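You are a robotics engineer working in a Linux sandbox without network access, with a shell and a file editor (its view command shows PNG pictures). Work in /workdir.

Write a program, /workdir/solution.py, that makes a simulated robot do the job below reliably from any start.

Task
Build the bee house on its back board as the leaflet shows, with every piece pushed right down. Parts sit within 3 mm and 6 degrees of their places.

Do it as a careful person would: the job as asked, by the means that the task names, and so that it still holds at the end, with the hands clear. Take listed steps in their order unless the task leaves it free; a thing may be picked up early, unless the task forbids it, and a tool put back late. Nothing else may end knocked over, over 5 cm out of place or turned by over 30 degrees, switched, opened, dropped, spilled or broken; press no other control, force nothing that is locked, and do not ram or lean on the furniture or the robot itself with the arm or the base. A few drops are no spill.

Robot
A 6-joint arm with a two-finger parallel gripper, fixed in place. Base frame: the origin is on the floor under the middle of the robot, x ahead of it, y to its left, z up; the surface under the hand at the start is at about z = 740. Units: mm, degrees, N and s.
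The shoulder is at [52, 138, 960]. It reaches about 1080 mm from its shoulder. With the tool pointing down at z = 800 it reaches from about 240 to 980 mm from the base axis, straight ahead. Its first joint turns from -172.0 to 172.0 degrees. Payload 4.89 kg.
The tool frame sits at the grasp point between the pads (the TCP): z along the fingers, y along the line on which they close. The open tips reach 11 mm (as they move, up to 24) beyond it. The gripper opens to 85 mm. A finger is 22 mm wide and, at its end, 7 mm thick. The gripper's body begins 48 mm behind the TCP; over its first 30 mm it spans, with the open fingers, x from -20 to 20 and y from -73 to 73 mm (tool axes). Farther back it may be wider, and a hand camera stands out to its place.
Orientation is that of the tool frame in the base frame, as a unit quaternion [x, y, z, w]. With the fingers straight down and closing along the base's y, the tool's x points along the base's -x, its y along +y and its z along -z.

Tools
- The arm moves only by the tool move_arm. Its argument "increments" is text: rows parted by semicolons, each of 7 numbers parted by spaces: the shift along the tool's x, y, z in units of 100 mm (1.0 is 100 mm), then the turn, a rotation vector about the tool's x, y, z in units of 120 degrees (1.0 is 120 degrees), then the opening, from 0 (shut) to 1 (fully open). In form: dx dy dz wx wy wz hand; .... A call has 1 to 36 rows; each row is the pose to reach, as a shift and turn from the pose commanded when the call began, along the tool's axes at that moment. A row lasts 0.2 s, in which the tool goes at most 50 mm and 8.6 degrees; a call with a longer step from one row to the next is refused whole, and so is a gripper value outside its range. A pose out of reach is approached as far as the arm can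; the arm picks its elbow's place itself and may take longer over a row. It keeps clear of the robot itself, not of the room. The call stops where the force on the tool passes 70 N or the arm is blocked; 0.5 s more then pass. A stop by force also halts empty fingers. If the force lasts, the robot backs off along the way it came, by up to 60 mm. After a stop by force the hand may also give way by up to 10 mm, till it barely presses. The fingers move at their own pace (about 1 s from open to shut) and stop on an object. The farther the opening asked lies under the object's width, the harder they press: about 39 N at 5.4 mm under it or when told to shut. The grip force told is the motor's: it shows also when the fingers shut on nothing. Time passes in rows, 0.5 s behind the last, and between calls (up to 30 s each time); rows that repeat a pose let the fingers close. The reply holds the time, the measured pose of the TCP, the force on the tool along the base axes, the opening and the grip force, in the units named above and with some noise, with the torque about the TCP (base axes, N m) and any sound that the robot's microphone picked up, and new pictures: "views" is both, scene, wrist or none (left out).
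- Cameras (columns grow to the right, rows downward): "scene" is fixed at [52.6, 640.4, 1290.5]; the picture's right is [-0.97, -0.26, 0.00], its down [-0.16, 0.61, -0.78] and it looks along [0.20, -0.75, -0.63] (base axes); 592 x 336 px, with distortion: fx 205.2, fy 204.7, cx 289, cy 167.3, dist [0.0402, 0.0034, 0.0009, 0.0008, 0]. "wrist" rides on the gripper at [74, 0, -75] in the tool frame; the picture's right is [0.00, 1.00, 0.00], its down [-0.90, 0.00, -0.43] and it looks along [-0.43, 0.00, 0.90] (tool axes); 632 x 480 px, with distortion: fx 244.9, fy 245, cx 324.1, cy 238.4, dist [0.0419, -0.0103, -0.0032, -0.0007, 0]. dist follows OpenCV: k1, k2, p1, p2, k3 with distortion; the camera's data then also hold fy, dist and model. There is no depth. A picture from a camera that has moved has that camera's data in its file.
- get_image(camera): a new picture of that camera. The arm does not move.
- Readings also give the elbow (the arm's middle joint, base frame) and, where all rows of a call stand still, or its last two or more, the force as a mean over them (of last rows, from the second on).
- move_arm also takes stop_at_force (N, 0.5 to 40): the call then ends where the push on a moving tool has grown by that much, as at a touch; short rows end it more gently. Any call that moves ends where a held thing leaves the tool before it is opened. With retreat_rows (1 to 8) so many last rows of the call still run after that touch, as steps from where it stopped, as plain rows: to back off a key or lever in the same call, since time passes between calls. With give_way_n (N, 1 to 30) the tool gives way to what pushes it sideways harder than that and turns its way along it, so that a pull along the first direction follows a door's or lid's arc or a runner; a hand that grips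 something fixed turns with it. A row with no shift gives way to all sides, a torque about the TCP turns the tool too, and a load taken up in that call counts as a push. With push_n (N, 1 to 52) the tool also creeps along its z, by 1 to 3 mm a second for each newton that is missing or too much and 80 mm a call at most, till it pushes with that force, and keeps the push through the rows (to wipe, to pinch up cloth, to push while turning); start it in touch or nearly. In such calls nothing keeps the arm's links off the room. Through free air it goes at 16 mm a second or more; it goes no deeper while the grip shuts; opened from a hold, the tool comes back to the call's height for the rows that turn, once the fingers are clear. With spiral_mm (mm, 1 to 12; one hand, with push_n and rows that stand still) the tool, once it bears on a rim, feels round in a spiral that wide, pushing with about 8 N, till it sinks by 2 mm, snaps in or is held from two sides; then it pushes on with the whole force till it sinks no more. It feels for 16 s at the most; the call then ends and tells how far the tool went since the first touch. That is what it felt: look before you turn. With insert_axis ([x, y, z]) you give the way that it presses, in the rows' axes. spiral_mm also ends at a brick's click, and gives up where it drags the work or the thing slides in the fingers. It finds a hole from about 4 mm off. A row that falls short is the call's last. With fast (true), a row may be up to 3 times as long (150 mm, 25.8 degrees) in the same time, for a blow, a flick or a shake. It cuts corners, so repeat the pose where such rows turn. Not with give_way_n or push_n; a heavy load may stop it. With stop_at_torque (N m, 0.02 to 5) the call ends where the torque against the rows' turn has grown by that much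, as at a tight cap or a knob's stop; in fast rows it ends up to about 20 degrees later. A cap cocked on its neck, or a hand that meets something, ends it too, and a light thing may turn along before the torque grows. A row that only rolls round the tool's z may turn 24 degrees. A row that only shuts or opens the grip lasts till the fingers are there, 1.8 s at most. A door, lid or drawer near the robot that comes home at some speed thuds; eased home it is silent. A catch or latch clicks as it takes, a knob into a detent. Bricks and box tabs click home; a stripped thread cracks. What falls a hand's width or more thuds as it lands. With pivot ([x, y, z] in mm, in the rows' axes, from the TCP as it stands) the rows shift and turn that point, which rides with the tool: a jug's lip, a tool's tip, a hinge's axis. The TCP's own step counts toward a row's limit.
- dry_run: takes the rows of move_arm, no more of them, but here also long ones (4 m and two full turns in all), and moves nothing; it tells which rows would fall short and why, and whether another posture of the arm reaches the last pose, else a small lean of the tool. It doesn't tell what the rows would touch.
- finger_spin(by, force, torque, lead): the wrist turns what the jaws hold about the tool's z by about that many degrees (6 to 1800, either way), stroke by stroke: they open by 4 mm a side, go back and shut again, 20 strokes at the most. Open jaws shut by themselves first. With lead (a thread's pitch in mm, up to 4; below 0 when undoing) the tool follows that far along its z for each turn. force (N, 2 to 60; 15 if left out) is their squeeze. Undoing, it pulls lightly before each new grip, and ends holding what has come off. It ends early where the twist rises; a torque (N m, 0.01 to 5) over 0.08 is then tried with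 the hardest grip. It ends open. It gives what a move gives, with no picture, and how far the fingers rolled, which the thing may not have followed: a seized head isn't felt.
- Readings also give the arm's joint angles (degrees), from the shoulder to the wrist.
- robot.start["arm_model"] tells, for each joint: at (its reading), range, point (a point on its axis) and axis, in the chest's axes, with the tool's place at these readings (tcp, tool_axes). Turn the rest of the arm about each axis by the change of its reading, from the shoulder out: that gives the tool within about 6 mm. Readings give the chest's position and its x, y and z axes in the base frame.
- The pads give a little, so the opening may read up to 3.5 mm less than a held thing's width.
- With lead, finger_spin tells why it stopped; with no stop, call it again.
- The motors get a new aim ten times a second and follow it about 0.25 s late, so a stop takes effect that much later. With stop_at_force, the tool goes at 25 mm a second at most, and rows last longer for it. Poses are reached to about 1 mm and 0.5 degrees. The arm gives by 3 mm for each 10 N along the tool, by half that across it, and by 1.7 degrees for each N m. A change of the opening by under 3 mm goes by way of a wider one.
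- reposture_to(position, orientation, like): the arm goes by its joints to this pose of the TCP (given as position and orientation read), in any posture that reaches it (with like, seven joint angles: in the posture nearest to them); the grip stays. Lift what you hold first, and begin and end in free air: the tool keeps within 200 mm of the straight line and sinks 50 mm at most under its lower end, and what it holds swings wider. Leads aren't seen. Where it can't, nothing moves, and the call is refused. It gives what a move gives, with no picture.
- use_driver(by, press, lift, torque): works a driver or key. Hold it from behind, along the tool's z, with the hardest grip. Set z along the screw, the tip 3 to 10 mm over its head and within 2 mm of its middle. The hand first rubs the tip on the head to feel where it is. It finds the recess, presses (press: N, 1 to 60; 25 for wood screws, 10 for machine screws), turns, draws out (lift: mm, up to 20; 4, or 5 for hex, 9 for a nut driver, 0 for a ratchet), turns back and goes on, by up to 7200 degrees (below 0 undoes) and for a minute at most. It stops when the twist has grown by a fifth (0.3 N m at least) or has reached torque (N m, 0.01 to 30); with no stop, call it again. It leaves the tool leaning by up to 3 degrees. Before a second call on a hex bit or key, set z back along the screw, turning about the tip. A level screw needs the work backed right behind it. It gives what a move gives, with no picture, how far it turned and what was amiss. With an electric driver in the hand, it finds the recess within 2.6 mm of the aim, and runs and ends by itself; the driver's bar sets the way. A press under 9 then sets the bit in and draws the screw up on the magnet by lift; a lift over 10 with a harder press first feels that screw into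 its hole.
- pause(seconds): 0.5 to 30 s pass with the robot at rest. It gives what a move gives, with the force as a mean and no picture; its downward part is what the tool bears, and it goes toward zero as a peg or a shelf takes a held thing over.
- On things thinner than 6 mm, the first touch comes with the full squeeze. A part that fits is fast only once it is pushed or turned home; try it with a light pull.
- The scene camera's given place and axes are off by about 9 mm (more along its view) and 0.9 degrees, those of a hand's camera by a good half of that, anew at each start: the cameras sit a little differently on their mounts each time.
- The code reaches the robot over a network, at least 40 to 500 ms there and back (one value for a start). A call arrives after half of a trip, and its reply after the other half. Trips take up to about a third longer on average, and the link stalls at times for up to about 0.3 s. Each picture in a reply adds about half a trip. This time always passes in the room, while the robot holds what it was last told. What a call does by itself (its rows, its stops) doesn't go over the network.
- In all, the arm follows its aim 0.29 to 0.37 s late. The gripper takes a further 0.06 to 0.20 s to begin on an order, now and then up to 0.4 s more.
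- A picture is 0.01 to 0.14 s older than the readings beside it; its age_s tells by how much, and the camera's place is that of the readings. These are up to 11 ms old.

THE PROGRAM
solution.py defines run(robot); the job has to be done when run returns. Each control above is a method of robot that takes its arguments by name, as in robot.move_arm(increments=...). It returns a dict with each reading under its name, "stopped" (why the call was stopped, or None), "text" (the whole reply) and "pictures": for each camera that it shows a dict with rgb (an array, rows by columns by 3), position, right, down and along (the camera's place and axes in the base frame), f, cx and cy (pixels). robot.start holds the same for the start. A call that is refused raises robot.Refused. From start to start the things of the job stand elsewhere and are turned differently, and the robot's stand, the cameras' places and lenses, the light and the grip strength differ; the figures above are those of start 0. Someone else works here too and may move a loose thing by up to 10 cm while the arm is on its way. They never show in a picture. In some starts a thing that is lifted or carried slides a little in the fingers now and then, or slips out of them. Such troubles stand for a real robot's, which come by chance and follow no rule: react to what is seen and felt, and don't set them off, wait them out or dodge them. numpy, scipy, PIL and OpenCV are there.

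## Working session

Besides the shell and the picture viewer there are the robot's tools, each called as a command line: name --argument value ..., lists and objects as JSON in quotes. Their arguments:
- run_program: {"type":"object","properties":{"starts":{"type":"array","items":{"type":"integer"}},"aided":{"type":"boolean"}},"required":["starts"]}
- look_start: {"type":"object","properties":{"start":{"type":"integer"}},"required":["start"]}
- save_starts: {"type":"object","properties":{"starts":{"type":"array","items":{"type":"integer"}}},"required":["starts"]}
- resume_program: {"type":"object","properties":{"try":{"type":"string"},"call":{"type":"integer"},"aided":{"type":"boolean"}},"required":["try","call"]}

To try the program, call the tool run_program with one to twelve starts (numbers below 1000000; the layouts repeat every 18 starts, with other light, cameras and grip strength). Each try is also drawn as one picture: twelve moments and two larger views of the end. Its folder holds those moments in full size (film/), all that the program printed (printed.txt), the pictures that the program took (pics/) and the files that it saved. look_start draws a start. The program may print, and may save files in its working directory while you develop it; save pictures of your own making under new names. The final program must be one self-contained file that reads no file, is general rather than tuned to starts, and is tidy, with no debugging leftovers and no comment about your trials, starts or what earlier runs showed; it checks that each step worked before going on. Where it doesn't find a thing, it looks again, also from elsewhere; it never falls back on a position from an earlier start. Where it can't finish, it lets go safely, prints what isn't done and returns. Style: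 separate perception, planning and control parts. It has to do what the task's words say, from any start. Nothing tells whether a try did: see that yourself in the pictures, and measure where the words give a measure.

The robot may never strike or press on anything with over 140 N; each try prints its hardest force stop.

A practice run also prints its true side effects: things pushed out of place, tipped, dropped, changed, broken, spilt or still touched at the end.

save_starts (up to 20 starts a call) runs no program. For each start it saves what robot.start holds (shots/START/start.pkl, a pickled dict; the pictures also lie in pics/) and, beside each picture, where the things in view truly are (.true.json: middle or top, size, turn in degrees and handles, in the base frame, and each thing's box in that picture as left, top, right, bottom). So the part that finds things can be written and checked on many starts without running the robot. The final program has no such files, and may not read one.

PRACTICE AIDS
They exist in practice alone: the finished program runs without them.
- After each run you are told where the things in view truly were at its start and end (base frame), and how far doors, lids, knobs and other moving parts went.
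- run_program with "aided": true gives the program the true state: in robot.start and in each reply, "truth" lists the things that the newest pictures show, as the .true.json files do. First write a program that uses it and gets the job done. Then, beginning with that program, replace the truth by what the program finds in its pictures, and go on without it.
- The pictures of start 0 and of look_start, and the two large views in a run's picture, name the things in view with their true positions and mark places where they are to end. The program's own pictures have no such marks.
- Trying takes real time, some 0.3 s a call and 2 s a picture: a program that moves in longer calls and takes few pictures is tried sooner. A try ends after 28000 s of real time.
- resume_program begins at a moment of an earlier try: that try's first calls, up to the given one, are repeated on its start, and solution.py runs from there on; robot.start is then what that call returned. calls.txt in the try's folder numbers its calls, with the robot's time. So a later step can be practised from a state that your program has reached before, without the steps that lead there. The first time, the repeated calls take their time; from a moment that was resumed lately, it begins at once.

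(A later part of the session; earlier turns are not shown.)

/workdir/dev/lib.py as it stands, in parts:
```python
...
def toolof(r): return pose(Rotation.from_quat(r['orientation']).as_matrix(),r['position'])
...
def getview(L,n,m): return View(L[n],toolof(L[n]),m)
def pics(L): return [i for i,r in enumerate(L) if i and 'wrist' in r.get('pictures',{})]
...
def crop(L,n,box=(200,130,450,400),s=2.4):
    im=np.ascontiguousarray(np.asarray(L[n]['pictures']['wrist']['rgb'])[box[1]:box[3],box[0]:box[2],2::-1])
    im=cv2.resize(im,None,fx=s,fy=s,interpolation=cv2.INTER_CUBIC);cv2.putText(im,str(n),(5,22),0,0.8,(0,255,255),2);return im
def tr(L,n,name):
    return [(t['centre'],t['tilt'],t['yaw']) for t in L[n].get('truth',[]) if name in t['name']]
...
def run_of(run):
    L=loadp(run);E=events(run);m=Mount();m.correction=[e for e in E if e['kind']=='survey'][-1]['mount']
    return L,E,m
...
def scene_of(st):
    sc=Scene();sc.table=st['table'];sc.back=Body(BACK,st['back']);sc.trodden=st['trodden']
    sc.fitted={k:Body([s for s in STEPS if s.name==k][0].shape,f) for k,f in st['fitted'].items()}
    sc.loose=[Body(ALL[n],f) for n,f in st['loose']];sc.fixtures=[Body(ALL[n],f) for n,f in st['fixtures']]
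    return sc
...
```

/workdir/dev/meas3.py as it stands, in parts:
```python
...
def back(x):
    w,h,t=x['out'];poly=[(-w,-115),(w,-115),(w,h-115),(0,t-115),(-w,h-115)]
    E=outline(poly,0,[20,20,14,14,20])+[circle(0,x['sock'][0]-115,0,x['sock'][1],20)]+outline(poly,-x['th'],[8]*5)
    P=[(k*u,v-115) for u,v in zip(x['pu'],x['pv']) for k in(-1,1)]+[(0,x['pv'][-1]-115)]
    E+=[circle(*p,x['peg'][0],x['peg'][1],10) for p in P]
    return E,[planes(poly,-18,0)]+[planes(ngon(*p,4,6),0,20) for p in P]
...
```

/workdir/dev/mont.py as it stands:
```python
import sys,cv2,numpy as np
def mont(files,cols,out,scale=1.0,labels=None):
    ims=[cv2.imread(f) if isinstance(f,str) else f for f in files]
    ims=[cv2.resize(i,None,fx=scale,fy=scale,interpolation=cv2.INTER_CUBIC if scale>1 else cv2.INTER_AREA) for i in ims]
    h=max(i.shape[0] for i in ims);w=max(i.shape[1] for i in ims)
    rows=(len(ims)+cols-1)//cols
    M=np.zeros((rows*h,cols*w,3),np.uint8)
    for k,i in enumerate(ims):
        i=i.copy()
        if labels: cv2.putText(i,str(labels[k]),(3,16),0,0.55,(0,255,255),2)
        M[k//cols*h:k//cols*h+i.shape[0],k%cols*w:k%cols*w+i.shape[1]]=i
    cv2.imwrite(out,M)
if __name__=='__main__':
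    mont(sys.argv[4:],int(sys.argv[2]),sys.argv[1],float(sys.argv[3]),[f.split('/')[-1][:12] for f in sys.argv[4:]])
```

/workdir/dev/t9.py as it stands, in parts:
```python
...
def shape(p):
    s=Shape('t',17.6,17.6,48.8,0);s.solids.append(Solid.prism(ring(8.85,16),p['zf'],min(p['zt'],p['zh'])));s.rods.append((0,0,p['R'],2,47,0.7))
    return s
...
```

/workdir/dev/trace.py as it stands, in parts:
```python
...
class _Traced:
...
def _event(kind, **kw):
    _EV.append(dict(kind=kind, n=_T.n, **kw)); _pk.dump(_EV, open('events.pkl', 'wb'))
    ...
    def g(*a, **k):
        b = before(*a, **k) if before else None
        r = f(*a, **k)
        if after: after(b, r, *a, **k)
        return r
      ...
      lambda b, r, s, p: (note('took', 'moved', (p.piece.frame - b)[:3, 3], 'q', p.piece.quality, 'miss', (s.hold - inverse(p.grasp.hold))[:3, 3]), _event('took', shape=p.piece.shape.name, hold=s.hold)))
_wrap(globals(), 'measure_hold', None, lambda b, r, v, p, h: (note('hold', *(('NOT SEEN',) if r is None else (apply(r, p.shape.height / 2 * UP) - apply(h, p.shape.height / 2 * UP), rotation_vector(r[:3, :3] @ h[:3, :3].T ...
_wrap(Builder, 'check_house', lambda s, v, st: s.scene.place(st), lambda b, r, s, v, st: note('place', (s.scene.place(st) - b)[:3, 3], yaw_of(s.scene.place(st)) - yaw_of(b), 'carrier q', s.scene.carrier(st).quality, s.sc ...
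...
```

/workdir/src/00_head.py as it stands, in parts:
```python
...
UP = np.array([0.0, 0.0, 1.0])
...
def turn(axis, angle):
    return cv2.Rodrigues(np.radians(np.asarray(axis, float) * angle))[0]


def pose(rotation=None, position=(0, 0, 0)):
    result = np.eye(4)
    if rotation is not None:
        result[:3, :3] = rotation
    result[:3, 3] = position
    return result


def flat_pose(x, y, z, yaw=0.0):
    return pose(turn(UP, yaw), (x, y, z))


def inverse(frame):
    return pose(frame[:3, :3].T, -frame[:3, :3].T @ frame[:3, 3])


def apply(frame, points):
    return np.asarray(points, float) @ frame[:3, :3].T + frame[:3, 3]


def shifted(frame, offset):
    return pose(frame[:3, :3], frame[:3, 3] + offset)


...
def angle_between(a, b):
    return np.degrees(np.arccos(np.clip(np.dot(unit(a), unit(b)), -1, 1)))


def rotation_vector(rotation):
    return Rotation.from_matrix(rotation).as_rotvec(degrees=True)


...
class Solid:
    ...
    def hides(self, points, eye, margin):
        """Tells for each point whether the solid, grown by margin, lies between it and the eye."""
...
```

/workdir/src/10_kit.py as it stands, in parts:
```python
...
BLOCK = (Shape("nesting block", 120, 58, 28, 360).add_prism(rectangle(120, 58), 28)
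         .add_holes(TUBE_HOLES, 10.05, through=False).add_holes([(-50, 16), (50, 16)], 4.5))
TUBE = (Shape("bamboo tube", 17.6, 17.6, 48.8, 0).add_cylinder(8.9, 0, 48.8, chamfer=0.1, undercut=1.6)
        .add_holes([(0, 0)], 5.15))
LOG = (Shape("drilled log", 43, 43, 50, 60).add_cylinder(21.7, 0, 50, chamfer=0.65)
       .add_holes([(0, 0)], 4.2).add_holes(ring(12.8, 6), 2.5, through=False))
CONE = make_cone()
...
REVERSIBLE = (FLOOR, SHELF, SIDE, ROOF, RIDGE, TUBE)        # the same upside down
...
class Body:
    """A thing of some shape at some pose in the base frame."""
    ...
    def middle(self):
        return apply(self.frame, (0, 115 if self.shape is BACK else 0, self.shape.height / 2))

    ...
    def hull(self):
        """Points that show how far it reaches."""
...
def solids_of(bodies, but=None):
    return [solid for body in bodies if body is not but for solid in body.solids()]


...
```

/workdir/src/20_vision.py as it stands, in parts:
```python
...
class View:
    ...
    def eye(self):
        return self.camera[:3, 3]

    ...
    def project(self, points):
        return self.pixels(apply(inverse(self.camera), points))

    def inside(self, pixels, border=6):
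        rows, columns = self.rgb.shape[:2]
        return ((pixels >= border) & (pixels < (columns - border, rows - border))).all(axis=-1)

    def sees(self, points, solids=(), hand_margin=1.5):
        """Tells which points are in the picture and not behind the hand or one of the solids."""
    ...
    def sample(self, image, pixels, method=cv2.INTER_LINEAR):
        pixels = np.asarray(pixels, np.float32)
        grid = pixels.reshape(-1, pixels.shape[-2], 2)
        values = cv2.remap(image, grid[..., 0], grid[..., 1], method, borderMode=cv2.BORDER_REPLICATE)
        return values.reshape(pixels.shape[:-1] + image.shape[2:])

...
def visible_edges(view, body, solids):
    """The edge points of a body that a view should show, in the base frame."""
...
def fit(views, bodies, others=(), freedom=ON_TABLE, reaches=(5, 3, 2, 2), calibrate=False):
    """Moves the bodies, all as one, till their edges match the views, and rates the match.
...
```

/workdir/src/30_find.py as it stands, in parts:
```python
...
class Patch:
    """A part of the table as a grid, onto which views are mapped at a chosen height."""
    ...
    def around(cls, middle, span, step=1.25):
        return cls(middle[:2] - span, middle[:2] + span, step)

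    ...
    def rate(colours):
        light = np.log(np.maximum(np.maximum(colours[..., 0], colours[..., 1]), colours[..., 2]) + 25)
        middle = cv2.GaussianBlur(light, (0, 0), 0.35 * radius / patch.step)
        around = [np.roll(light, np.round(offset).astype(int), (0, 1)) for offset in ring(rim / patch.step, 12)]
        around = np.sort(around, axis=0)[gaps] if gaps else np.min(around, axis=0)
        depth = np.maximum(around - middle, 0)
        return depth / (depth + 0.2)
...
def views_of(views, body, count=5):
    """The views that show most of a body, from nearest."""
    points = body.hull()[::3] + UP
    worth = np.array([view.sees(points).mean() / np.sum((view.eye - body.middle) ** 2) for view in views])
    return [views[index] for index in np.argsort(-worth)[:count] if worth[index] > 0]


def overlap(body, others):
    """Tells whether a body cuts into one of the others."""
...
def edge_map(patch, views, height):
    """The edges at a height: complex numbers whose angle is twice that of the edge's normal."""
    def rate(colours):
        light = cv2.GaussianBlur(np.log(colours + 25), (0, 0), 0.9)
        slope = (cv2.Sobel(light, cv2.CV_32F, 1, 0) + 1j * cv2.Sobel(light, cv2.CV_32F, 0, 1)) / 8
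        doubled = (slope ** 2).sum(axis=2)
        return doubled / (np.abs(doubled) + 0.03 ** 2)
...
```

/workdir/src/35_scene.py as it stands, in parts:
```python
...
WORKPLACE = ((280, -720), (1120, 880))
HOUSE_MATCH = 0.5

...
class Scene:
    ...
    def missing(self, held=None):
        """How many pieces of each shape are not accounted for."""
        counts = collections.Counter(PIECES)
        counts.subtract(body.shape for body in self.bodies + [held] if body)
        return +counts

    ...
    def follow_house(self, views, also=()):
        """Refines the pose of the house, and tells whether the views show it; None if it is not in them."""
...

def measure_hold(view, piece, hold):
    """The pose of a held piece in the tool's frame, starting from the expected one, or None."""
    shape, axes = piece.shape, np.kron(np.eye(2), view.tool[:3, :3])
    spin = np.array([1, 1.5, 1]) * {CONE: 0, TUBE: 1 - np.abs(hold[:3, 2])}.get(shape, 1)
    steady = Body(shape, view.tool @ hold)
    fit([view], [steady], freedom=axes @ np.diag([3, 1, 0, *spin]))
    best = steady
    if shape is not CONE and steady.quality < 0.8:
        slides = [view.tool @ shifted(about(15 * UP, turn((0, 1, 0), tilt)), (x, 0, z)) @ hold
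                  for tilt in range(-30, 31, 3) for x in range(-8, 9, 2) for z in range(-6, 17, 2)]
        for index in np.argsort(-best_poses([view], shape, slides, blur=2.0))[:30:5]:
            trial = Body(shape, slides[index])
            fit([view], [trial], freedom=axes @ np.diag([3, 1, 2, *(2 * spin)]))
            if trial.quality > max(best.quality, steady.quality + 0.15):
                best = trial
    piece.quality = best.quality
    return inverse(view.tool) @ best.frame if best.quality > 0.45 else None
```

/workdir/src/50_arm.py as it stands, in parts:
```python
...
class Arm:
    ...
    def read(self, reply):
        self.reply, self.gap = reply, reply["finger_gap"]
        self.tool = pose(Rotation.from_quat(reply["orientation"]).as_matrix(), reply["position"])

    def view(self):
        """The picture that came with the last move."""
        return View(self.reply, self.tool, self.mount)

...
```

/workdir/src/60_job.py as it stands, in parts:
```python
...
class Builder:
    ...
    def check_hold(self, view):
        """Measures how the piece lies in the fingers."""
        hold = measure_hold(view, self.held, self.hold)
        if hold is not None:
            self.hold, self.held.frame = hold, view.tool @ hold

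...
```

```bash
cd /workdir && sed -n 20,60p runs/010_start42/trace.txt | cut -c1-260; ls runs/010_start42; grep -h -B3 "slipped out" runs/009_*/trace.txt runs/010_*/trace.txt | cut -c1-250 | head -60
```

```text
20 t=76.1 n=10 {} p=[733.6, -157.0, 939.0] F=[-0.3, 0.7, 0.0] gap=85.1 g=0.1  
   # survey 740.34 [ 4.38 -0.49  5.28] {} ['tube rack', 'leaflet'] 0.81
   # ===== nesting block
   # plan nesting block [ 539.28 -242.55  754.34] hold [ 0.    0.   26.99] lean 0.00 gap 82 to [ 676.5  -132.92  758.34] [ 0.   68.    0.55] 1.02
21 t=97.4 n=10 {} p=[538.9, -243.1, 858.1] F=[-0.5, 1.7, -0.1] gap=82.5 g=0.1  
22 t=101.9 n=17 {'stop_at_force': 6.0} p=[539.0, -242.9, 783.6] F=[-0.6, 0.3, -0.1] gap=82.5 g=0.1  
23 t=103.6 n=4 {'stop_at_force': 6.0} p=[540.2, -243.9, 766.5] F=[0.1, -0.7, -0.3] gap=82.5 g=0.1  
24 t=105.9 n=1 {} p=[540.2, -243.9, 766.7] F=[0.8, -0.1, 0.7] gap=58.0 g=34.6  
   # took moved [ 0.56 -0.57  0.  ] q 0.92 miss [ 0.85  0.   -0.62]
25 t=113.3 n=32 {} p=[678.1, -132.7, 858.9] F=[0.9, -0.1, -0.6] gap=58.0 g=34.7  
   # hold [-1.69  0.43  0.  ] [-0.41  0.14 -0.25] 0.68
   # place [0.12 0.27 0.  ] -0.03 carrier q 0.88 145.80
26 t=117.2 n=10 {'stop_at_force': 6.0} p=[681.4, -134.4, 827.1] F=[2.7, 1.0, 10.9] gap=0.0 g=27.5 stopped in row 10: the held thing left the tool; the command 
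27 t=119.7 n=1 {} p=[681.2, -134.3, 826.7] F=[0.5, 0.5, 0.5] gap=67.9 g=0.1  
   # SETBACK the nesting block slipped out [ 681.23 -133.54  814.73]
28 t=121.8 n=6 {} p=[680.2, -133.8, 853.0] F=[-0.3, 0.8, -0.4] gap=67.9 g=0.0  
29 t=125.5 n=13 {} p=[788.8, -133.7, 943.8] F=[-0.1, 0.2, -0.2] gap=84.9 g=0.0  
30 t=127.7 n=6 {} p=[743.2, -55.4, 944.1] F=[0.8, -0.1, 0.0] gap=84.9 g=0.0  
31 t=129.9 n=6 {} p=[653.9, -55.2, 944.5] F=[-0.2, 0.8, -0.7] gap=84.9 g=0.0  
32 t=132.2 n=6 {} p=[608.6, -132.9, 944.1] F=[0.1, -0.5, -0.2] gap=84.9 g=0.1  
33 t=134.4 n=6 {} p=[653.1, -211.3, 944.1] F=[0.5, -1.2, 0.1] gap=84.9 g=0.1  
34 t=136.6 n=6 {} p=[743.4, -211.0, 943.9] F=[-0.2, 0.0, 0.0] gap=84.9 g=0.0  
   # house q 0.38 1339.60
   # house q 0.22 959.65
   # house q 0.16 700.25
   # house q 0.30 1340.10
   # house q 0.18 960.90
   # searched [ 681.23 -133.54  814.73] missing {'nesting block': 1} new [] house [ 733.15 -137.97  749.34]
   # ===== nesting block
35 t=169.8 n=15 {} p=[416.5, -549.8, 944.9] F=[-0.3, -0.3, -0.1] gap=84.9 g=0.1  
36 t=172.4 n=8 {} p=[416.6, -364.5, 944.6] F=[0.5, -0.6, -0.7] gap=84.9 g=0.1  
37 t=175.1 n=8 {} p=[417.4, -179.6, 945.4] F=[-1.0, 0.8, 0.3] gap=84.9 g=0.1  
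38 t=177.7 n=8 {} p=[417.0, 5.3, 945.8] F=[0.2, -0.4, -0.4] gap=84.9 g=0.1  
39 t=180.3 n=8 {} p=[417.3, 190.6, 946.0] F=[-0.6, 0.1, 0.0] gap=84.9 g=0.0  
40 t=183.0 n=8 {} p=[418.1, 375.4, 946.3] F=[0.0, 0.1, -0.5] gap=84.9 g=0.0  
41 t=185.6 n=8 {} p=[416.8, 560.1, 946.4] F=[-0.7, 0.3, 0.7] gap=84.9 g=0.0  
42 t=188.3 n=8 {} p=[417.3, 745.8, 946.3] F=[0.0, -0.2, 0.0] gap=84.9 g=0.2  
43 t=190.9 n=8 {} p=[587.2, 732.9, 945.9] F=[0.3, -0.2, -1.4] gap=84.9 g=0.1  
44 t=193.6 n=8 {} p=[597.6, 559.9, 945.6] F=[-0.3, -0.5, -0.2] gap=84.9 g=0.2  
45 t=196.2 n=8 {} p=[598.1, 375.1, 945.8] F=[-0.1, 0.5, 0.3] gap=84.9 g=0.0  
46 t=198.8 n=8 {} p=[597.5, 190.0, 944.7] F=[-0.9, -0.1, -0.2] gap=84.9 g=0.0  
calls.txt
events.pkl
film
film.png
holds.pkl
log.pks
pics
printed.txt
solution.py
trace.txt
   # take B [-0.53  0.26  0.53] 15.80
125 t=395.1 move n=23 {} p=[732.3, 588.2, 868.3] F=[1.2, 0.7, 0.3] gap=0.0 g=19.2 stopped in row 8: the held thing left the tool; the commanded pose is  
126 t=396.6 move n=1 {} p=[731.8, 588.3, 867.7] F=[0.0, 0.4, -0.2] gap=26.0 g=0.1  
   # SETBACK the shelf board slipped out
--
   # take B [-0.34 -0.41 -0.53] 17.50
52 t=192.6 move n=24 {} p=[497.4, 48.0, 882.7] F=[-0.5, 0.2, 0.2] gap=0.0 g=18.7 stopped in row 14: the held thing left the tool; the commanded pose is 
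53 t=194.3 move n=1 {} p=[497.2, 45.7, 882.6] F=[0.2, -0.2, -0.3] gap=28.0 g=0.0  
   # SETBACK the bamboo tube slipped out
--
   # took moved [-0.16 -0.04  0.  ] q 0.67 miss [-0.39  0.   -0.45]
85 t=288.9 n=21 {} p=[774.2, 343.1, 879.6] F=[-0.7, 0.3, 0.7] gap=0.0 g=14.9 stopped in row 11: the held thing left the tool; the command 
86 t=290.5 n=1 {} p=[775.3, 343.4, 880.1] F=[-0.5, 0.1, 0.1] gap=28.0 g=0.1  
   # SETBACK the bamboo tube slipped out [774.49 343.23 854.65]
--
   # took moved [0.25 0.14 0.  ] q 0.85 miss [-0.17  0.    0.35]
97 t=317.9 n=25 {} p=[776.1, -70.2, 882.4] F=[0.4, 0.3, -0.2] gap=0.2 g=22.7 stopped in row 11: the held thing left the tool; the command 
98 t=319.7 n=1 {} p=[776.5, -71.3, 882.5] F=[0.1, 0.2, -0.6] gap=26.9 g=0.0  
   # SETBACK the bamboo tube slipped out [776.22 -70.3  856.65]
--
   # set down [550.   500.   740.15]
315 t=1181.1 n=11 {} p=[551.9, 502.0, 873.8] F=[-0.2, -0.3, 0.6] gap=0.0 g=19.5 stopped in row 9: the held thing left the tool; the commande 
316 t=1182.8 n=1 {} p=[552.0, 502.1, 873.6] F=[-0.2, -0.1, 0.2] gap=26.0 g=0.1  
   # SETBACK the roof board slipped out [551.45 501.83 844.95]
--
   # place [0.12 0.27 0.  ] -0.03 carrier q 0.88 145.80
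26 t=117.2 n=10 {'stop_at_force': 6.0} p=[681.4, -134.4, 827.1] F=[2.7, 1.0, 10.9] gap=0.0 g=27.5 stopped in row 10: the held thing left the tool; the command 
27 t=119.7 n=1 {} p=[681.2, -134.3, 826.7] F=[0.5, 0.5, 0.5] gap=67.9 g=0.1  
   # SETBACK the nesting block slipped out [ 681.23 -133.54  814.73]
```

```bash
cd /workdir && cp -r src dev/src_bak3 && python3 - <<'E'
import re
p='src/35_scene.py';s=open(p).read()
i=s.index('def measure_hold')
s=s[:i]+'''def measure_hold(view, shape, hold):
    """The pose of a held piece in the tool's frame, refined from the expected one, or None if it is not seen so."""
    spin = np.array([1, 1.5, 1]) * {CONE: 0, TUBE: 1 - np.abs(hold[:3, 2])}.get(shape, 1)
    piece = Body(shape, view.tool @ hold)
    quality = fit([view], [piece], freedom=np.kron(np.eye(2), view.tool[:3, :3]) @ np.diag([3, 1, 3, *spin]))
    return inverse(view.tool) @ piece.frame if quality > 0.4 else None
'''
s=s.replace('HOUSE_MATCH = 0.5','HOUSE_MATCH = 0.45')
open(p,'w').write(s)
p='src/60_job.py';s=open(p).read()
s=s.replace('measure_hold(view, self.held, self.hold)','measure_hold(view, self.held.shape, self.hold)')
open(p,'w').write(s)
p='dev/trace.py';s=open(p).read()
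s=s.replace("apply(r, p.shape.height / 2 * UP) - apply(h, p.shape.height / 2 * UP), rotation_vector(r[:3, :3] @ h[:3, :3].T))), p.quality), _event('hold', shape=p.shape.name,","apply(r, p.height / 2 * UP) - apply(h, p.height / 2 * UP), rotation_vector(r[:3, :3] @ h[:3, :3].T)))), _event('hold', shape=p.name,")
open(p,'w').write(s)
E
cat > dev/t12.py <<'E'
exec(open('/workdir/dev/lib.py').read())
for st in (39,42,43):
    L,E,m=run_of(f'runs/010_start{st}')
    P=pics(L)
    for e in E:
        if e['kind']=='search':
            sc=scene_of(e['scene'])
            print(st,e['n'],e['place'],{k.name:v for k,v in sc.missing().items()},len(sc.fitted))
E
python3 dev/t12.py
```

```text
39 86 [774.49 343.23 854.65] {'bamboo tube': 1} 6
39 98 [776.22 -70.3  856.65] {'bamboo tube': 1} 6
39 133 [602.43 285.3  749.15] {} 8
39 227 [591.2  277.55 749.15] {'ridge post': 1} 15
42 27 [ 681.23 -133.54  814.73] {'nesting block': 1} 0
42 34 None {'nesting block': 1} 0
42 72 [352.98 747.35 769.34] {} 0
42 79 None {'nesting block': 1} 0
42 117 [353.24 750.8  769.34] {} 0
42 124 None {'nesting block': 1} 0
42 162 [352.9  828.41 769.34] {} 0
42 169 None {'nesting block': 1} 0
42 207 [352.72 738.63 769.34] {} 0
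43 45 [732.81 265.31 749.44] {'bamboo tube': 1} 1
43 52 [732.81 162.99 749.34] {} 1
43 59 [611.06 303.52 782.31] {} 1
43 86 [733.79 265.28 749.44] {'bamboo tube': 1} 2
43 94 [733.81 264.98 749.44] {'bamboo tube': 1} 2
43 102 [733.92 265.09 749.44] {'bamboo tube': 1} 2
43 110 [733.81 265.15 749.44] {'bamboo tube': 1} 2
43 118 [733.94 265.05 749.44] {'bamboo tube': 1} 2
43 127 [733.78 265.1  749.44] {'bamboo tube': 1} 2
43 135 [733.89 265.28 749.44] {'bamboo tube': 1} 2
```

```bash
cd /workdir && cat > dev/t13.py <<'E'
exec(open('/workdir/dev/lib.py').read())
ims=[]
for st,n,name in ((39,227,'ridge'),(42,27,'block'),(43,86,'tube')):
    L,E,m=run_of(f'runs/010_start{st}')
    P=[i for i in pics(L) if i>n][:7]
    print(st,P,[t for t in tr(L,P[2],name) if t[1]>3])
    e=[e for e in E if e['kind']=='search' and e['n']==n][0];sc=scene_of(e['scene'])
    for i in P[1:7:2]:
        v=getview(L,i,m);c=v.project(sc.back.middle).astype(int)
        x0=int(np.clip(c[0]-130,0,372));y0=int(np.clip(c[1]-130,0,220))
        ims.append(crop(L,i,(x0,y0,x0+260,y0+260),2))
cv2.imwrite('dev/a.png',np.vstack([np.hstack(ims[k:k+3]) for k in (0,3,6)]))
E
python3 dev/t13.py
```

```text
39 [228, 229, 230, 231, 232, 233, 234] [([668.0, 260.0, 781.0], 76, 98.0)]
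42 [28, 29, 30, 31, 32, 33, 34] [([664.0, -133.0, 783.0], 12, -95.0)]
43 [87, 88, 89, 90, 91, 92, 93] [([673.0, 310.0, 794.0], 90, -138.0)]
```

View /workdir/dev/a.png

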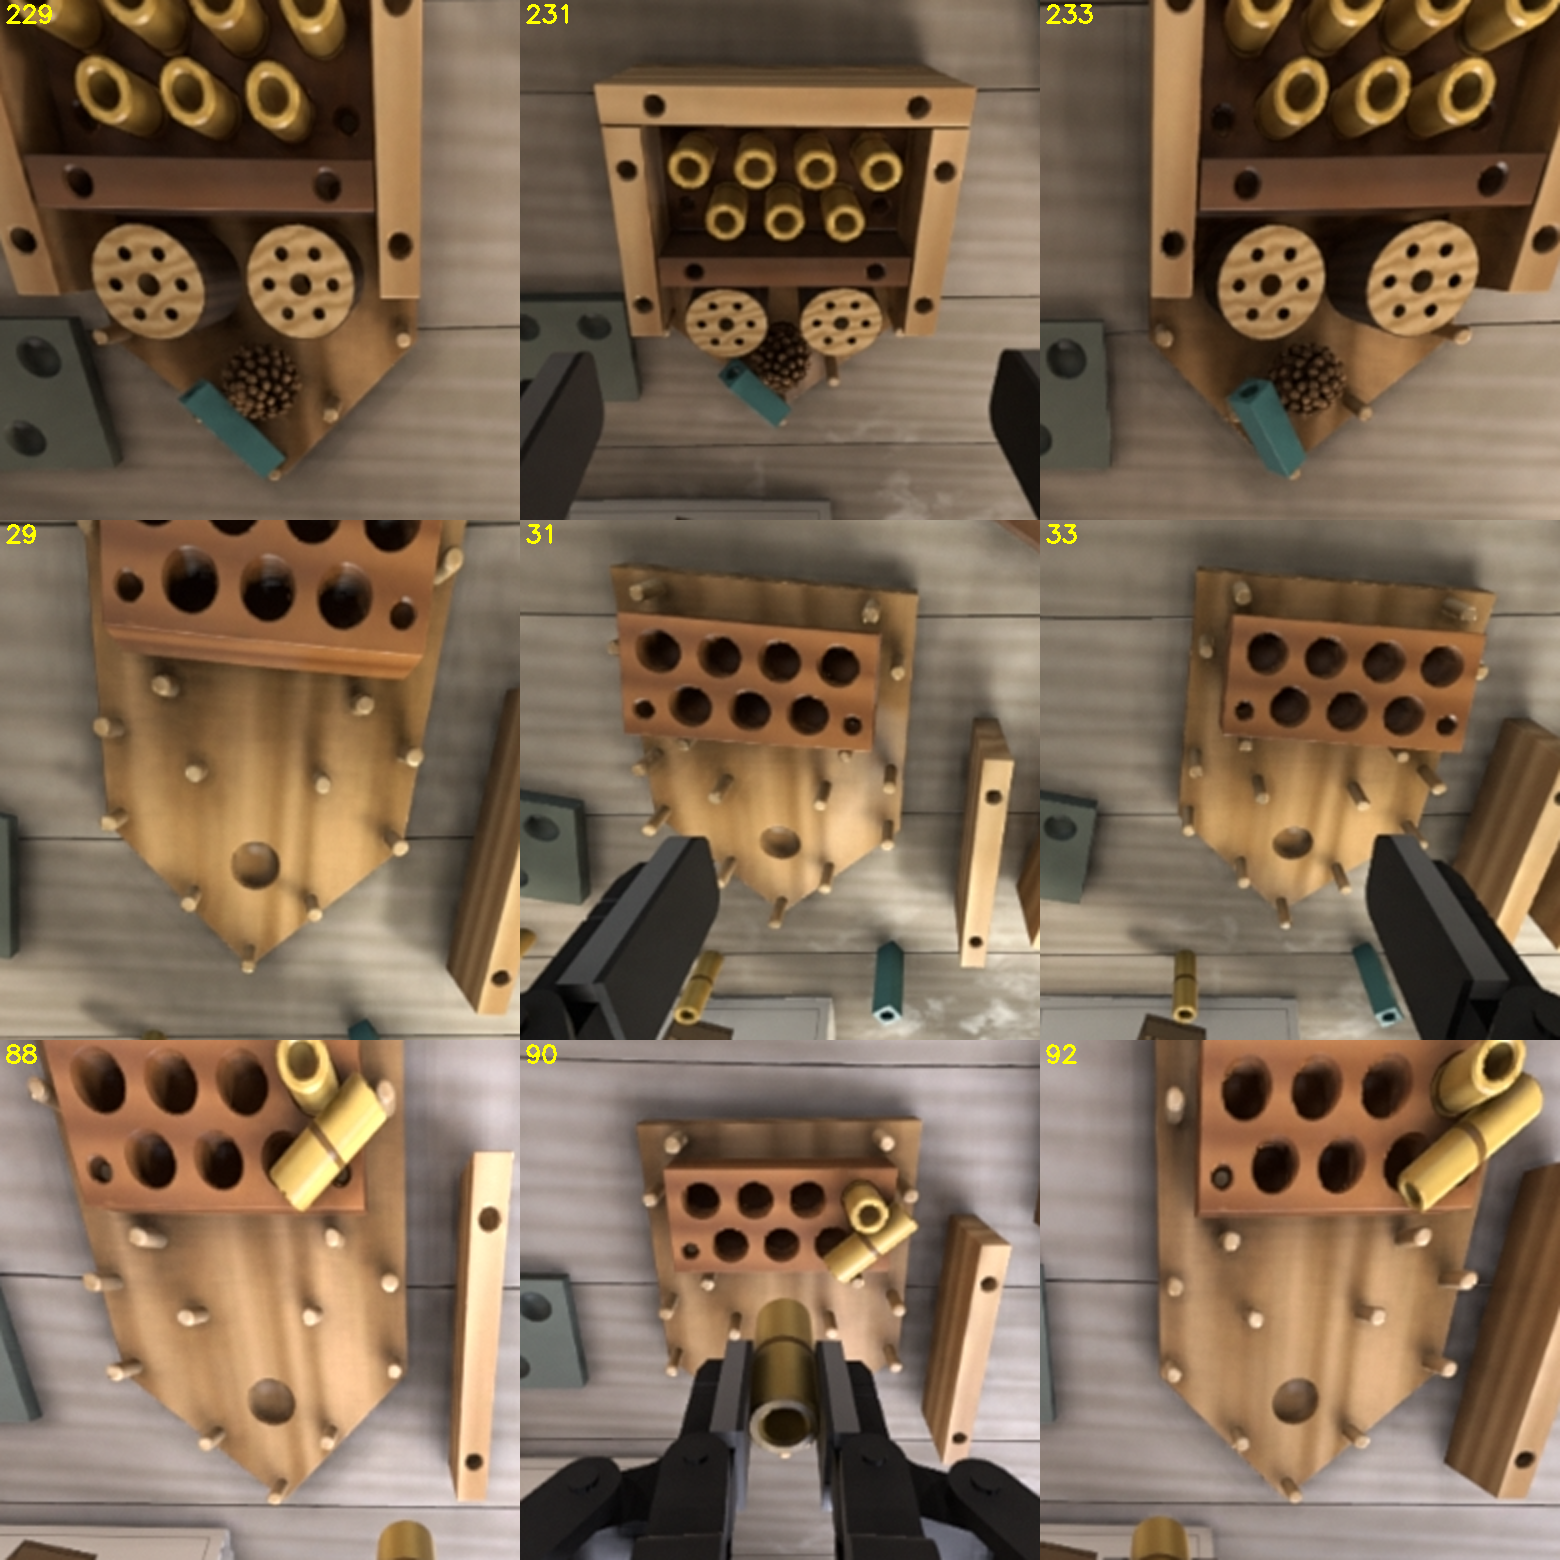

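```bash
cd /workdir && cat > dev/proto.py <<'E'
import copy
def without_edges(view, bodies):
    view = copy.copy(view)
    mask = np.ones(view.rgb.shape[:2], np.float32)
    solids = solids_of(bodies)
    for body in bodies:
        points, tangents, _, _ = visible_edges(view, body, solids)
        if len(points):
            ends = view.project(points[:, None] + tangents[:, None] * np.array([-4.0, 4.0])[:, None])
            ends = ends[view.inside(ends, 0).all(axis=1)]
            cv2.polylines(mask, list(np.round(ends).astype(np.int32)), False, 0.0, 4)
    view.counts = mask
    return view

def maps(self, views, height):
        points = np.dstack([self.tiles, np.full(self.tiles.shape[:2], height)])
        for view in views:
            away = np.linalg.norm(points - view.eye, axis=2)
            steep = (view.eye[2] - height) / away
            seen = steep > 0.45
            if seen.any():
                seen[seen] = view.sees(points[seen], hand_margin=4)
            seen = ndimage.binary_erosion(seen, border_value=1)
            if seen.any():
                tiles = ndimage.find_objects(seen.astype(int))[0]
                window = tuple(slice(s.start * self.TILE, s.stop * self.TILE) for s in tiles)
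                worth, pixels = (cv2.resize(values.astype(np.float32), None, fx=self.TILE, fy=self.TILE)
                                 for values in ((seen * steep * (300 / away) ** 2)[tiles], view.project(points[tiles])))
                yield window, view.sample(view.smooth, pixels), worth, view.sample(view.counts, pixels) if hasattr(view,'counts') else 1
def blend(self, views, height, rate, kind=np.float32):
        sums, weights = np.zeros(self.grid.shape[:2], kind), np.zeros(self.grid.shape[:2], np.float32)
        for window, colours, worth, counts in self.maps(views, height):
            sums[window] += worth * counts * rate(colours)
            weights[window] += worth * (MASKW + (1-MASKW) * counts)
        return sums / np.maximum(weights, 0.25)
MASKW=0.5
Patch.maps=maps;Patch.blend=blend

class EdgeStack:
    LEVEL = 5.0
    def __init__(self, patch, views, table):
        self.patch, self.views, self.table = patch, views, table
        self.size = [fft.next_fast_len(count) for count in patch.grid.shape[:2]]
        self.spectrum = functools.lru_cache(None)(lambda level: fft.fft2(edge_map(patch, views, table + level * self.LEVEL), self.size))

    def guesses(self, bodies, period, lifts=1, count=60):
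        patch, size = self.patch, self.size
        eye, parts = np.array([3.0, 2.0, 5000.0]), []
        for body in bodies:
            points, tangents, weights, _ = body.shape.edges(apply(inverse(body.frame), eye))
            parts.append(np.c_[apply(body.frame, points), tangents @ body.frame[:3, :3].T, weights])
        edges = np.vstack(parts)
        edges = edges[(np.abs(edges[:, 5]) < 0.8) & (edges[:, 2] > edges[:, 2].min() + 3)]
        for solid in solids_of(bodies):
            edges = edges[~solid.hides(edges[:, :3], eye, -0.5)]
        levels, layer = np.unique(np.round(edges[:, 2] / self.LEVEL).astype(int), return_inverse=True)
        spectra = np.array([[self.spectrum(level + lift) for level in levels] for lift in range(lifts)])
        places, normals = edges[:, 0] + 1j * edges[:, 1], -edges[:, 6] * np.exp(2j*np.arctan2(edges[:, 4], edges[:, 3]))
        rows, columns = patch.grid.shape[:2]
        best, best_yaw, best_lift = np.zeros((3, rows, columns))
        for yaw in np.arange(0, period, min(100 * patch.step / np.abs(places).max(), 8)):
            spin = np.exp(1j * np.radians(yaw))
            cells = np.round(places * spin / patch.step)
            template = np.zeros((len(levels), *size), np.complex64)
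            np.add.at(template, (layer, cells.imag.astype(int) % size[0], cells.real.astype(int) % size[1]), normals * spin ** 2)
            product = np.einsum('klyx,lyx->kyx', spectra, fft.fft2(template).conj())
            scores = fft.ifft2(product).real[:, :rows, :columns] / edges[:, 6].sum()
            score = scores.max(axis=0)
            better = score > best
            best_yaw[better], best_lift[better] = yaw, scores[:, better].argmax(axis=0)
            best = np.maximum(best, score)
        peaks = patch.peaks(best, 0.08, 8)[:count]
        return [(s, flat_pose(*p, self.table + self.LEVEL * l, y)) for p, s, l, y in zip(peaks, *(patch.read(im, peaks) for im in (best, best_lift, best_yaw)))] if len(peaks) else []

def attitudes(shape):
    """Turns that bring a piece into every way in which it can lean, apart from its turn about the vertical."""
    if shape.length > shape.width:
        pitches = np.arange(0 if shape in REVERSIBLE else -24, 25 if shape is BLOCK else 37, 6)
        turns = [turn((0,1,0), pitch) @ turn((1,0,0), roll) for pitch in pitches for roll in range(0, 180 if shape in REVERSIBLE else 360, 15)]
    else:
        turns = [turn((0,1,0), tilt) @ turn(UP, spin) for tilt in range(0, 91 if shape in REVERSIBLE else 181, 15) for spin in range(0, shape.symmetry or 1, 30 if shape is LOG else 22)[:4]]
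    bodies = [Body(shape, pose(t)) for t in turns]
    return [shifted(body.frame, (*-body.middle[:2], -body.hull()[:, 2].min())) for body in bodies]

def find_leaning(views, stack, shape, known, keep=25):
    t0=time.time()
    G=[(s, m @ rest) for rest in attitudes(shape) for s, m in stack.guesses([Body(shape, rest)], 360, 15, 4)]
    G.sort(key=lambda g:-g[0]);t1=time.time();out=[]
    for s,f in G:
        body=Body(shape,f)
        if overlap(body,known): continue
        near=views_of(views,body,6)
        fit(near,[body],known,np.diag([10.,10,10,10,10,10]),reaches=(6,4,3,2,2))
        out.append((s,body))
        if len(out)>=keep: break
    print('time',t1-t0,time.time()-t1)
    return out
E
cat > dev/t14.py <<'E'
exec(open('/workdir/dev/lib.py').read());exec(open('/workdir/dev/proto.py').read())
for st,n,name in ((39,227,'ridge'),(43,86,'tube'),(42,27,'block')):
    L,E,m=run_of(f'runs/010_start{st}')
    P=[i for i in pics(L) if i>n][:7]
    T=[t for t in tr(L,P[2],name) if t[1]>3][0]
    e=[e for e in E if e['kind']=='search' and e['n']==n][0];sc=scene_of(e['scene'])
    V=[getview(L,i,m) for i in P if toolof(L[i])[2,3]>900]
    shape=list(sc.missing())[0]
    print(st,shape.name,T,len(V),sc.follow_house(V))
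    for mask in (1,0):
        W=[without_edges(v,sc.bodies) for v in V] if mask else V
        stack=EdgeStack(Patch.around(sc.back.middle,140,2.0),W,sc.table)
        R=find_leaning(V,stack,shape,sc.bodies)
        for s,b in R[:14]: print('  %.2f q %.2f ev %.0f'%(s,b.quality,b.evidence),b.middle-T[0],round(angle_between(b.frame[:3,2],UP)),overlap(b,sc.bodies))
        if shape is BLOCK: break
E
python3 dev/t14.py
```

```text
39 ridge post ([668.0, 260.0, 781.0], 76, 98.0) 6 True
time 14.749197721481323 1.414031982421875
  0.65 q 0.23 ev 60 [-205.32  118.72  -40.34] 85 False
  0.63 q 0.88 ev 177 [0.54 0.72 0.51] 75 False
  0.60 q 0.37 ev 53 [-201.84  126.04  -44.65] 75 False
  0.56 q 0.50 ev 33 [-184.77  125.83  -36.98] 82 False
  0.56 q 0.40 ev 41 [-203.83  121.16  -37.69] 103 False
  0.56 q 0.30 ev 68 [-212.17  119.34  -38.57] 82 False
  0.53 q 0.50 ev 61 [-204.25 -126.81  -43.74] 90 False
  0.50 q 0.85 ev 177 [0.53 0.73 0.44] 75 False
  0.47 q 0.35 ev 40 [-185.73 -124.61    7.74] 63 False
  0.46 q 0.27 ev 35 [-185.43 -114.32   47.78] 60 False
  0.43 q 0.88 ev 178 [0.58 0.62 0.58] 75 False
  0.42 q 0.38 ev 64 [-146.77  123.57   49.93] 62 False
  0.41 q 0.44 ev 55 [-183.47  107.57   52.7 ] 61 False
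  0.40 q 0.07 ev 50 [-162.92 -115.29   40.51] 60 False
time 14.319341659545898 0.4831883907318115
  0.81 q 0.88 ev 177 [0.54 0.72 0.51] 75 False
  0.63 q 0.15 ev 42 [-182.05 -123.46   46.31] 61 False
  0.54 q 0.87 ev 178 [0.57 0.63 0.59] 75 False
  0.48 q 0.13 ev 48 [-166.64 -114.8    48.75] 58 False
43 bamboo tube ([673.0, 310.0, 794.0], 90, -138.0) 6 True
time 3.947885513305664 1.2072432041168213
  0.65 q 0.64 ev 73 [206.75 -70.48 -39.03] 106 False
  0.64 q 0.38 ev 80 [200.36 -75.73 -28.23] 82 False
  0.63 q 0.54 ev 56 [205.04 -87.78 -39.38] 75 False
  0.63 q 0.31 ev 54 [188.03 -67.16  20.15] 75 False
  0.63 q 0.13 ev 88 [ -81.27 -168.36   26.25] 97 False
  0.63 q 0.20 ev 100 [206.27 -44.32  17.07] 6 False
  0.62 q 0.41 ev 43 [206.78 -76.21 -44.91] 68 False
  0.62 q 0.48 ev 85 [ 195.79 -172.53   14.39] 93 False
  0.61 q 0.37 ev 48 [203.37 -68.76 -33.99] 72 False
  0.56 q 0.21 ev 108 [203.65 -53.93   9.87] 17 False
  0.56 q 0.14 ev 124 [-76.71 -48.03   2.67] 15 False
  0.54 q 0.20 ev 108 [194.1  -44.71  19.58] 17 False
  0.54 q 0.19 ev 110 [187.07 -43.47  22.15] 30 False
  0.54 q 0.09 ev 125 [-76.   -41.57  12.33] 14 False
time 3.8122506141662598 0.259415864944458
  0.66 q 0.36 ev 160 [ -9.98 -22.59   2.38] 65 True
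  0.56 q 0.34 ev 170 [ 27.51  11.62 -15.81] 64 True
  0.53 q 0.03 ev 76 [ -20.47 -177.02   36.42] 60 False
42 nesting block ([664.0, -133.0, 783.0], 12, -95.0) 6 False
time 477.37234330177307 3.72477126121521
  0.68 q 0.34 ev 205 [ 95.08  83.71 -17.01] 98 True
  0.66 q 0.47 ev 233 [97.33 89.24  5.07] 70 False
  0.66 q 0.49 ev 240 [93.32 86.22  6.05] 76 False
  0.66 q 0.50 ev 244 [93.39 86.35  5.78] 76 False
  0.66 q 0.40 ev 254 [93.58 87.4   5.82] 74 False
  0.65 q 0.37 ev 232 [99.58 86.87  6.64] 73 False
  0.65 q 0.54 ev 232 [94.   89.45  5.3 ] 70 False
  0.65 q 0.21 ev 641 [-46.36   2.96  10.88] 78 False
  0.65 q 0.36 ev 286 [92.58 86.76  5.28] 77 False
  0.64 q 0.40 ev 232 [103.94  90.91  -1.88] 76 False
  0.64 q 0.45 ev 248 [87.07 90.72  0.64] 71 False
  0.64 q 0.53 ev 232 [93.97 89.4   5.39] 70 False
  0.64 q 0.47 ev 238 [89.68 89.76  4.65] 70 False
  0.63 q 0.24 ev 625 [-46.34   2.58  11.39] 78 False
```

```bash
cd /workdir && cat > dev/t15.py <<'E'
exec(open('/workdir/dev/lib.py').read());exec(open('/workdir/dev/proto.py').read())
rows=[]
for st,n,name,z in ((39,227,'ridge',788),(43,86,'tube',794),(42,27,'block',797)):
    L,E,m=run_of(f'runs/010_start{st}')
    P=[i for i in pics(L) if i>n][:7]
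    e=[e for e in E if e['kind']=='search' and e['n']==n][0];sc=scene_of(e['scene'])
    V=[getview(L,i,m) for i in P if toolof(L[i])[2,3]>900]
    row=[]
    for mask in (0,1):
        W=[without_edges(v,sc.bodies) for v in V] if mask else V
        patch=Patch.around(sc.back.middle,140,1.25)
        em=edge_map(patch,W,z)
        hsv=np.dstack([(np.angle(em)%(2*np.pi))*90/np.pi,np.full(em.shape,255),np.clip(np.abs(em)*255,0,255)]).astype(np.uint8)
        row.append(cv2.resize(cv2.cvtColor(hsv,cv2.COLOR_HSV2BGR),(500,500)))
    col=np.dstack([patch.blend(V,z,lambda c:c[...,k]) for k in (2,1,0)]).astype(np.uint8)
    row.append(cv2.resize(col,(500,500)));rows.append(np.hstack(row))
cv2.imwrite('dev/a.png',np.vstack(rows))
E
python3 dev/t15.py
```

```text
(no output)
```

View /workdir/dev/a.png

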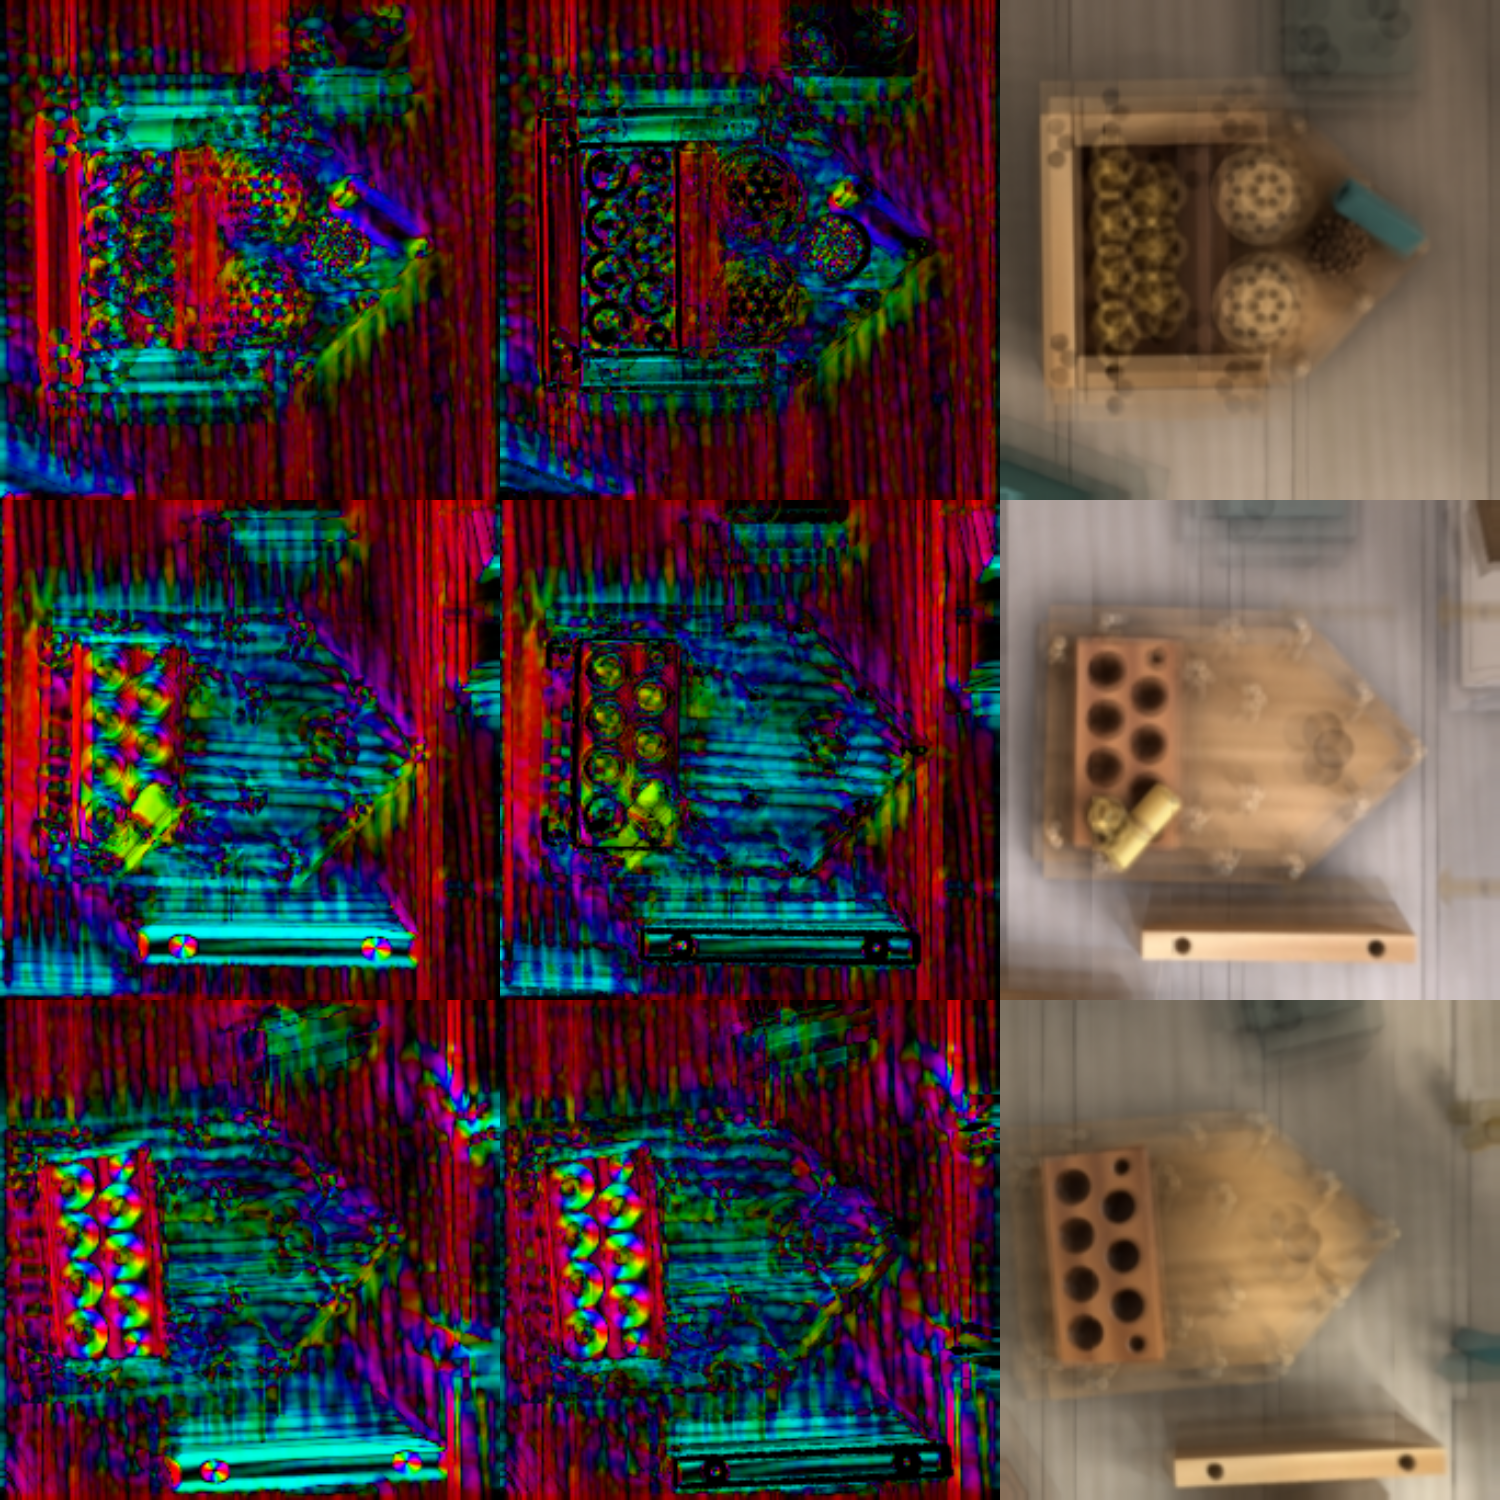

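```bash
cd /workdir && cat >> dev/proto.py <<'E'

def blend(self, views, height, rate, kind=np.float32):
        sums, weights = None, np.zeros(self.grid.shape[:2], np.float32)
        for window, colours, worth, counts in self.maps(views, height):
            r = rate(colours)
            if sums is None: sums = np.zeros(self.grid.shape[:2] + r.shape[2:], r.dtype)
            sums[window] += (r.T * (worth * counts).T).T
            weights[window] += worth * (MASKW + (1-MASKW) * counts)
        return (sums.T / np.maximum(weights, WMIN).T).T
Patch.blend=blend
THR=0.06;WMIN=2.0;HP=1
def edge_map(patch, views, height):
    def slopes(colours):
        light = cv2.GaussianBlur(np.log(colours + 25), (0, 0), 0.6)
        return (cv2.Sobel(light, cv2.CV_32F, 1, 0) + 1j * cv2.Sobel(light, cv2.CV_32F, 0, 1)).astype(np.complex64) / 8
    doubled = (patch.blend(views, height, slopes) ** 2).sum(axis=2)
    edges = doubled / (np.abs(doubled) + THR ** 2)
    return edges - HP*ndimage.gaussian_filter(edges, 3)
E
sed -i 's/sc.back.middle,140,1.25/sc.back.middle,140,2.0/' dev/t15.py; python3 dev/t15.py
```

```text
(no output)
```

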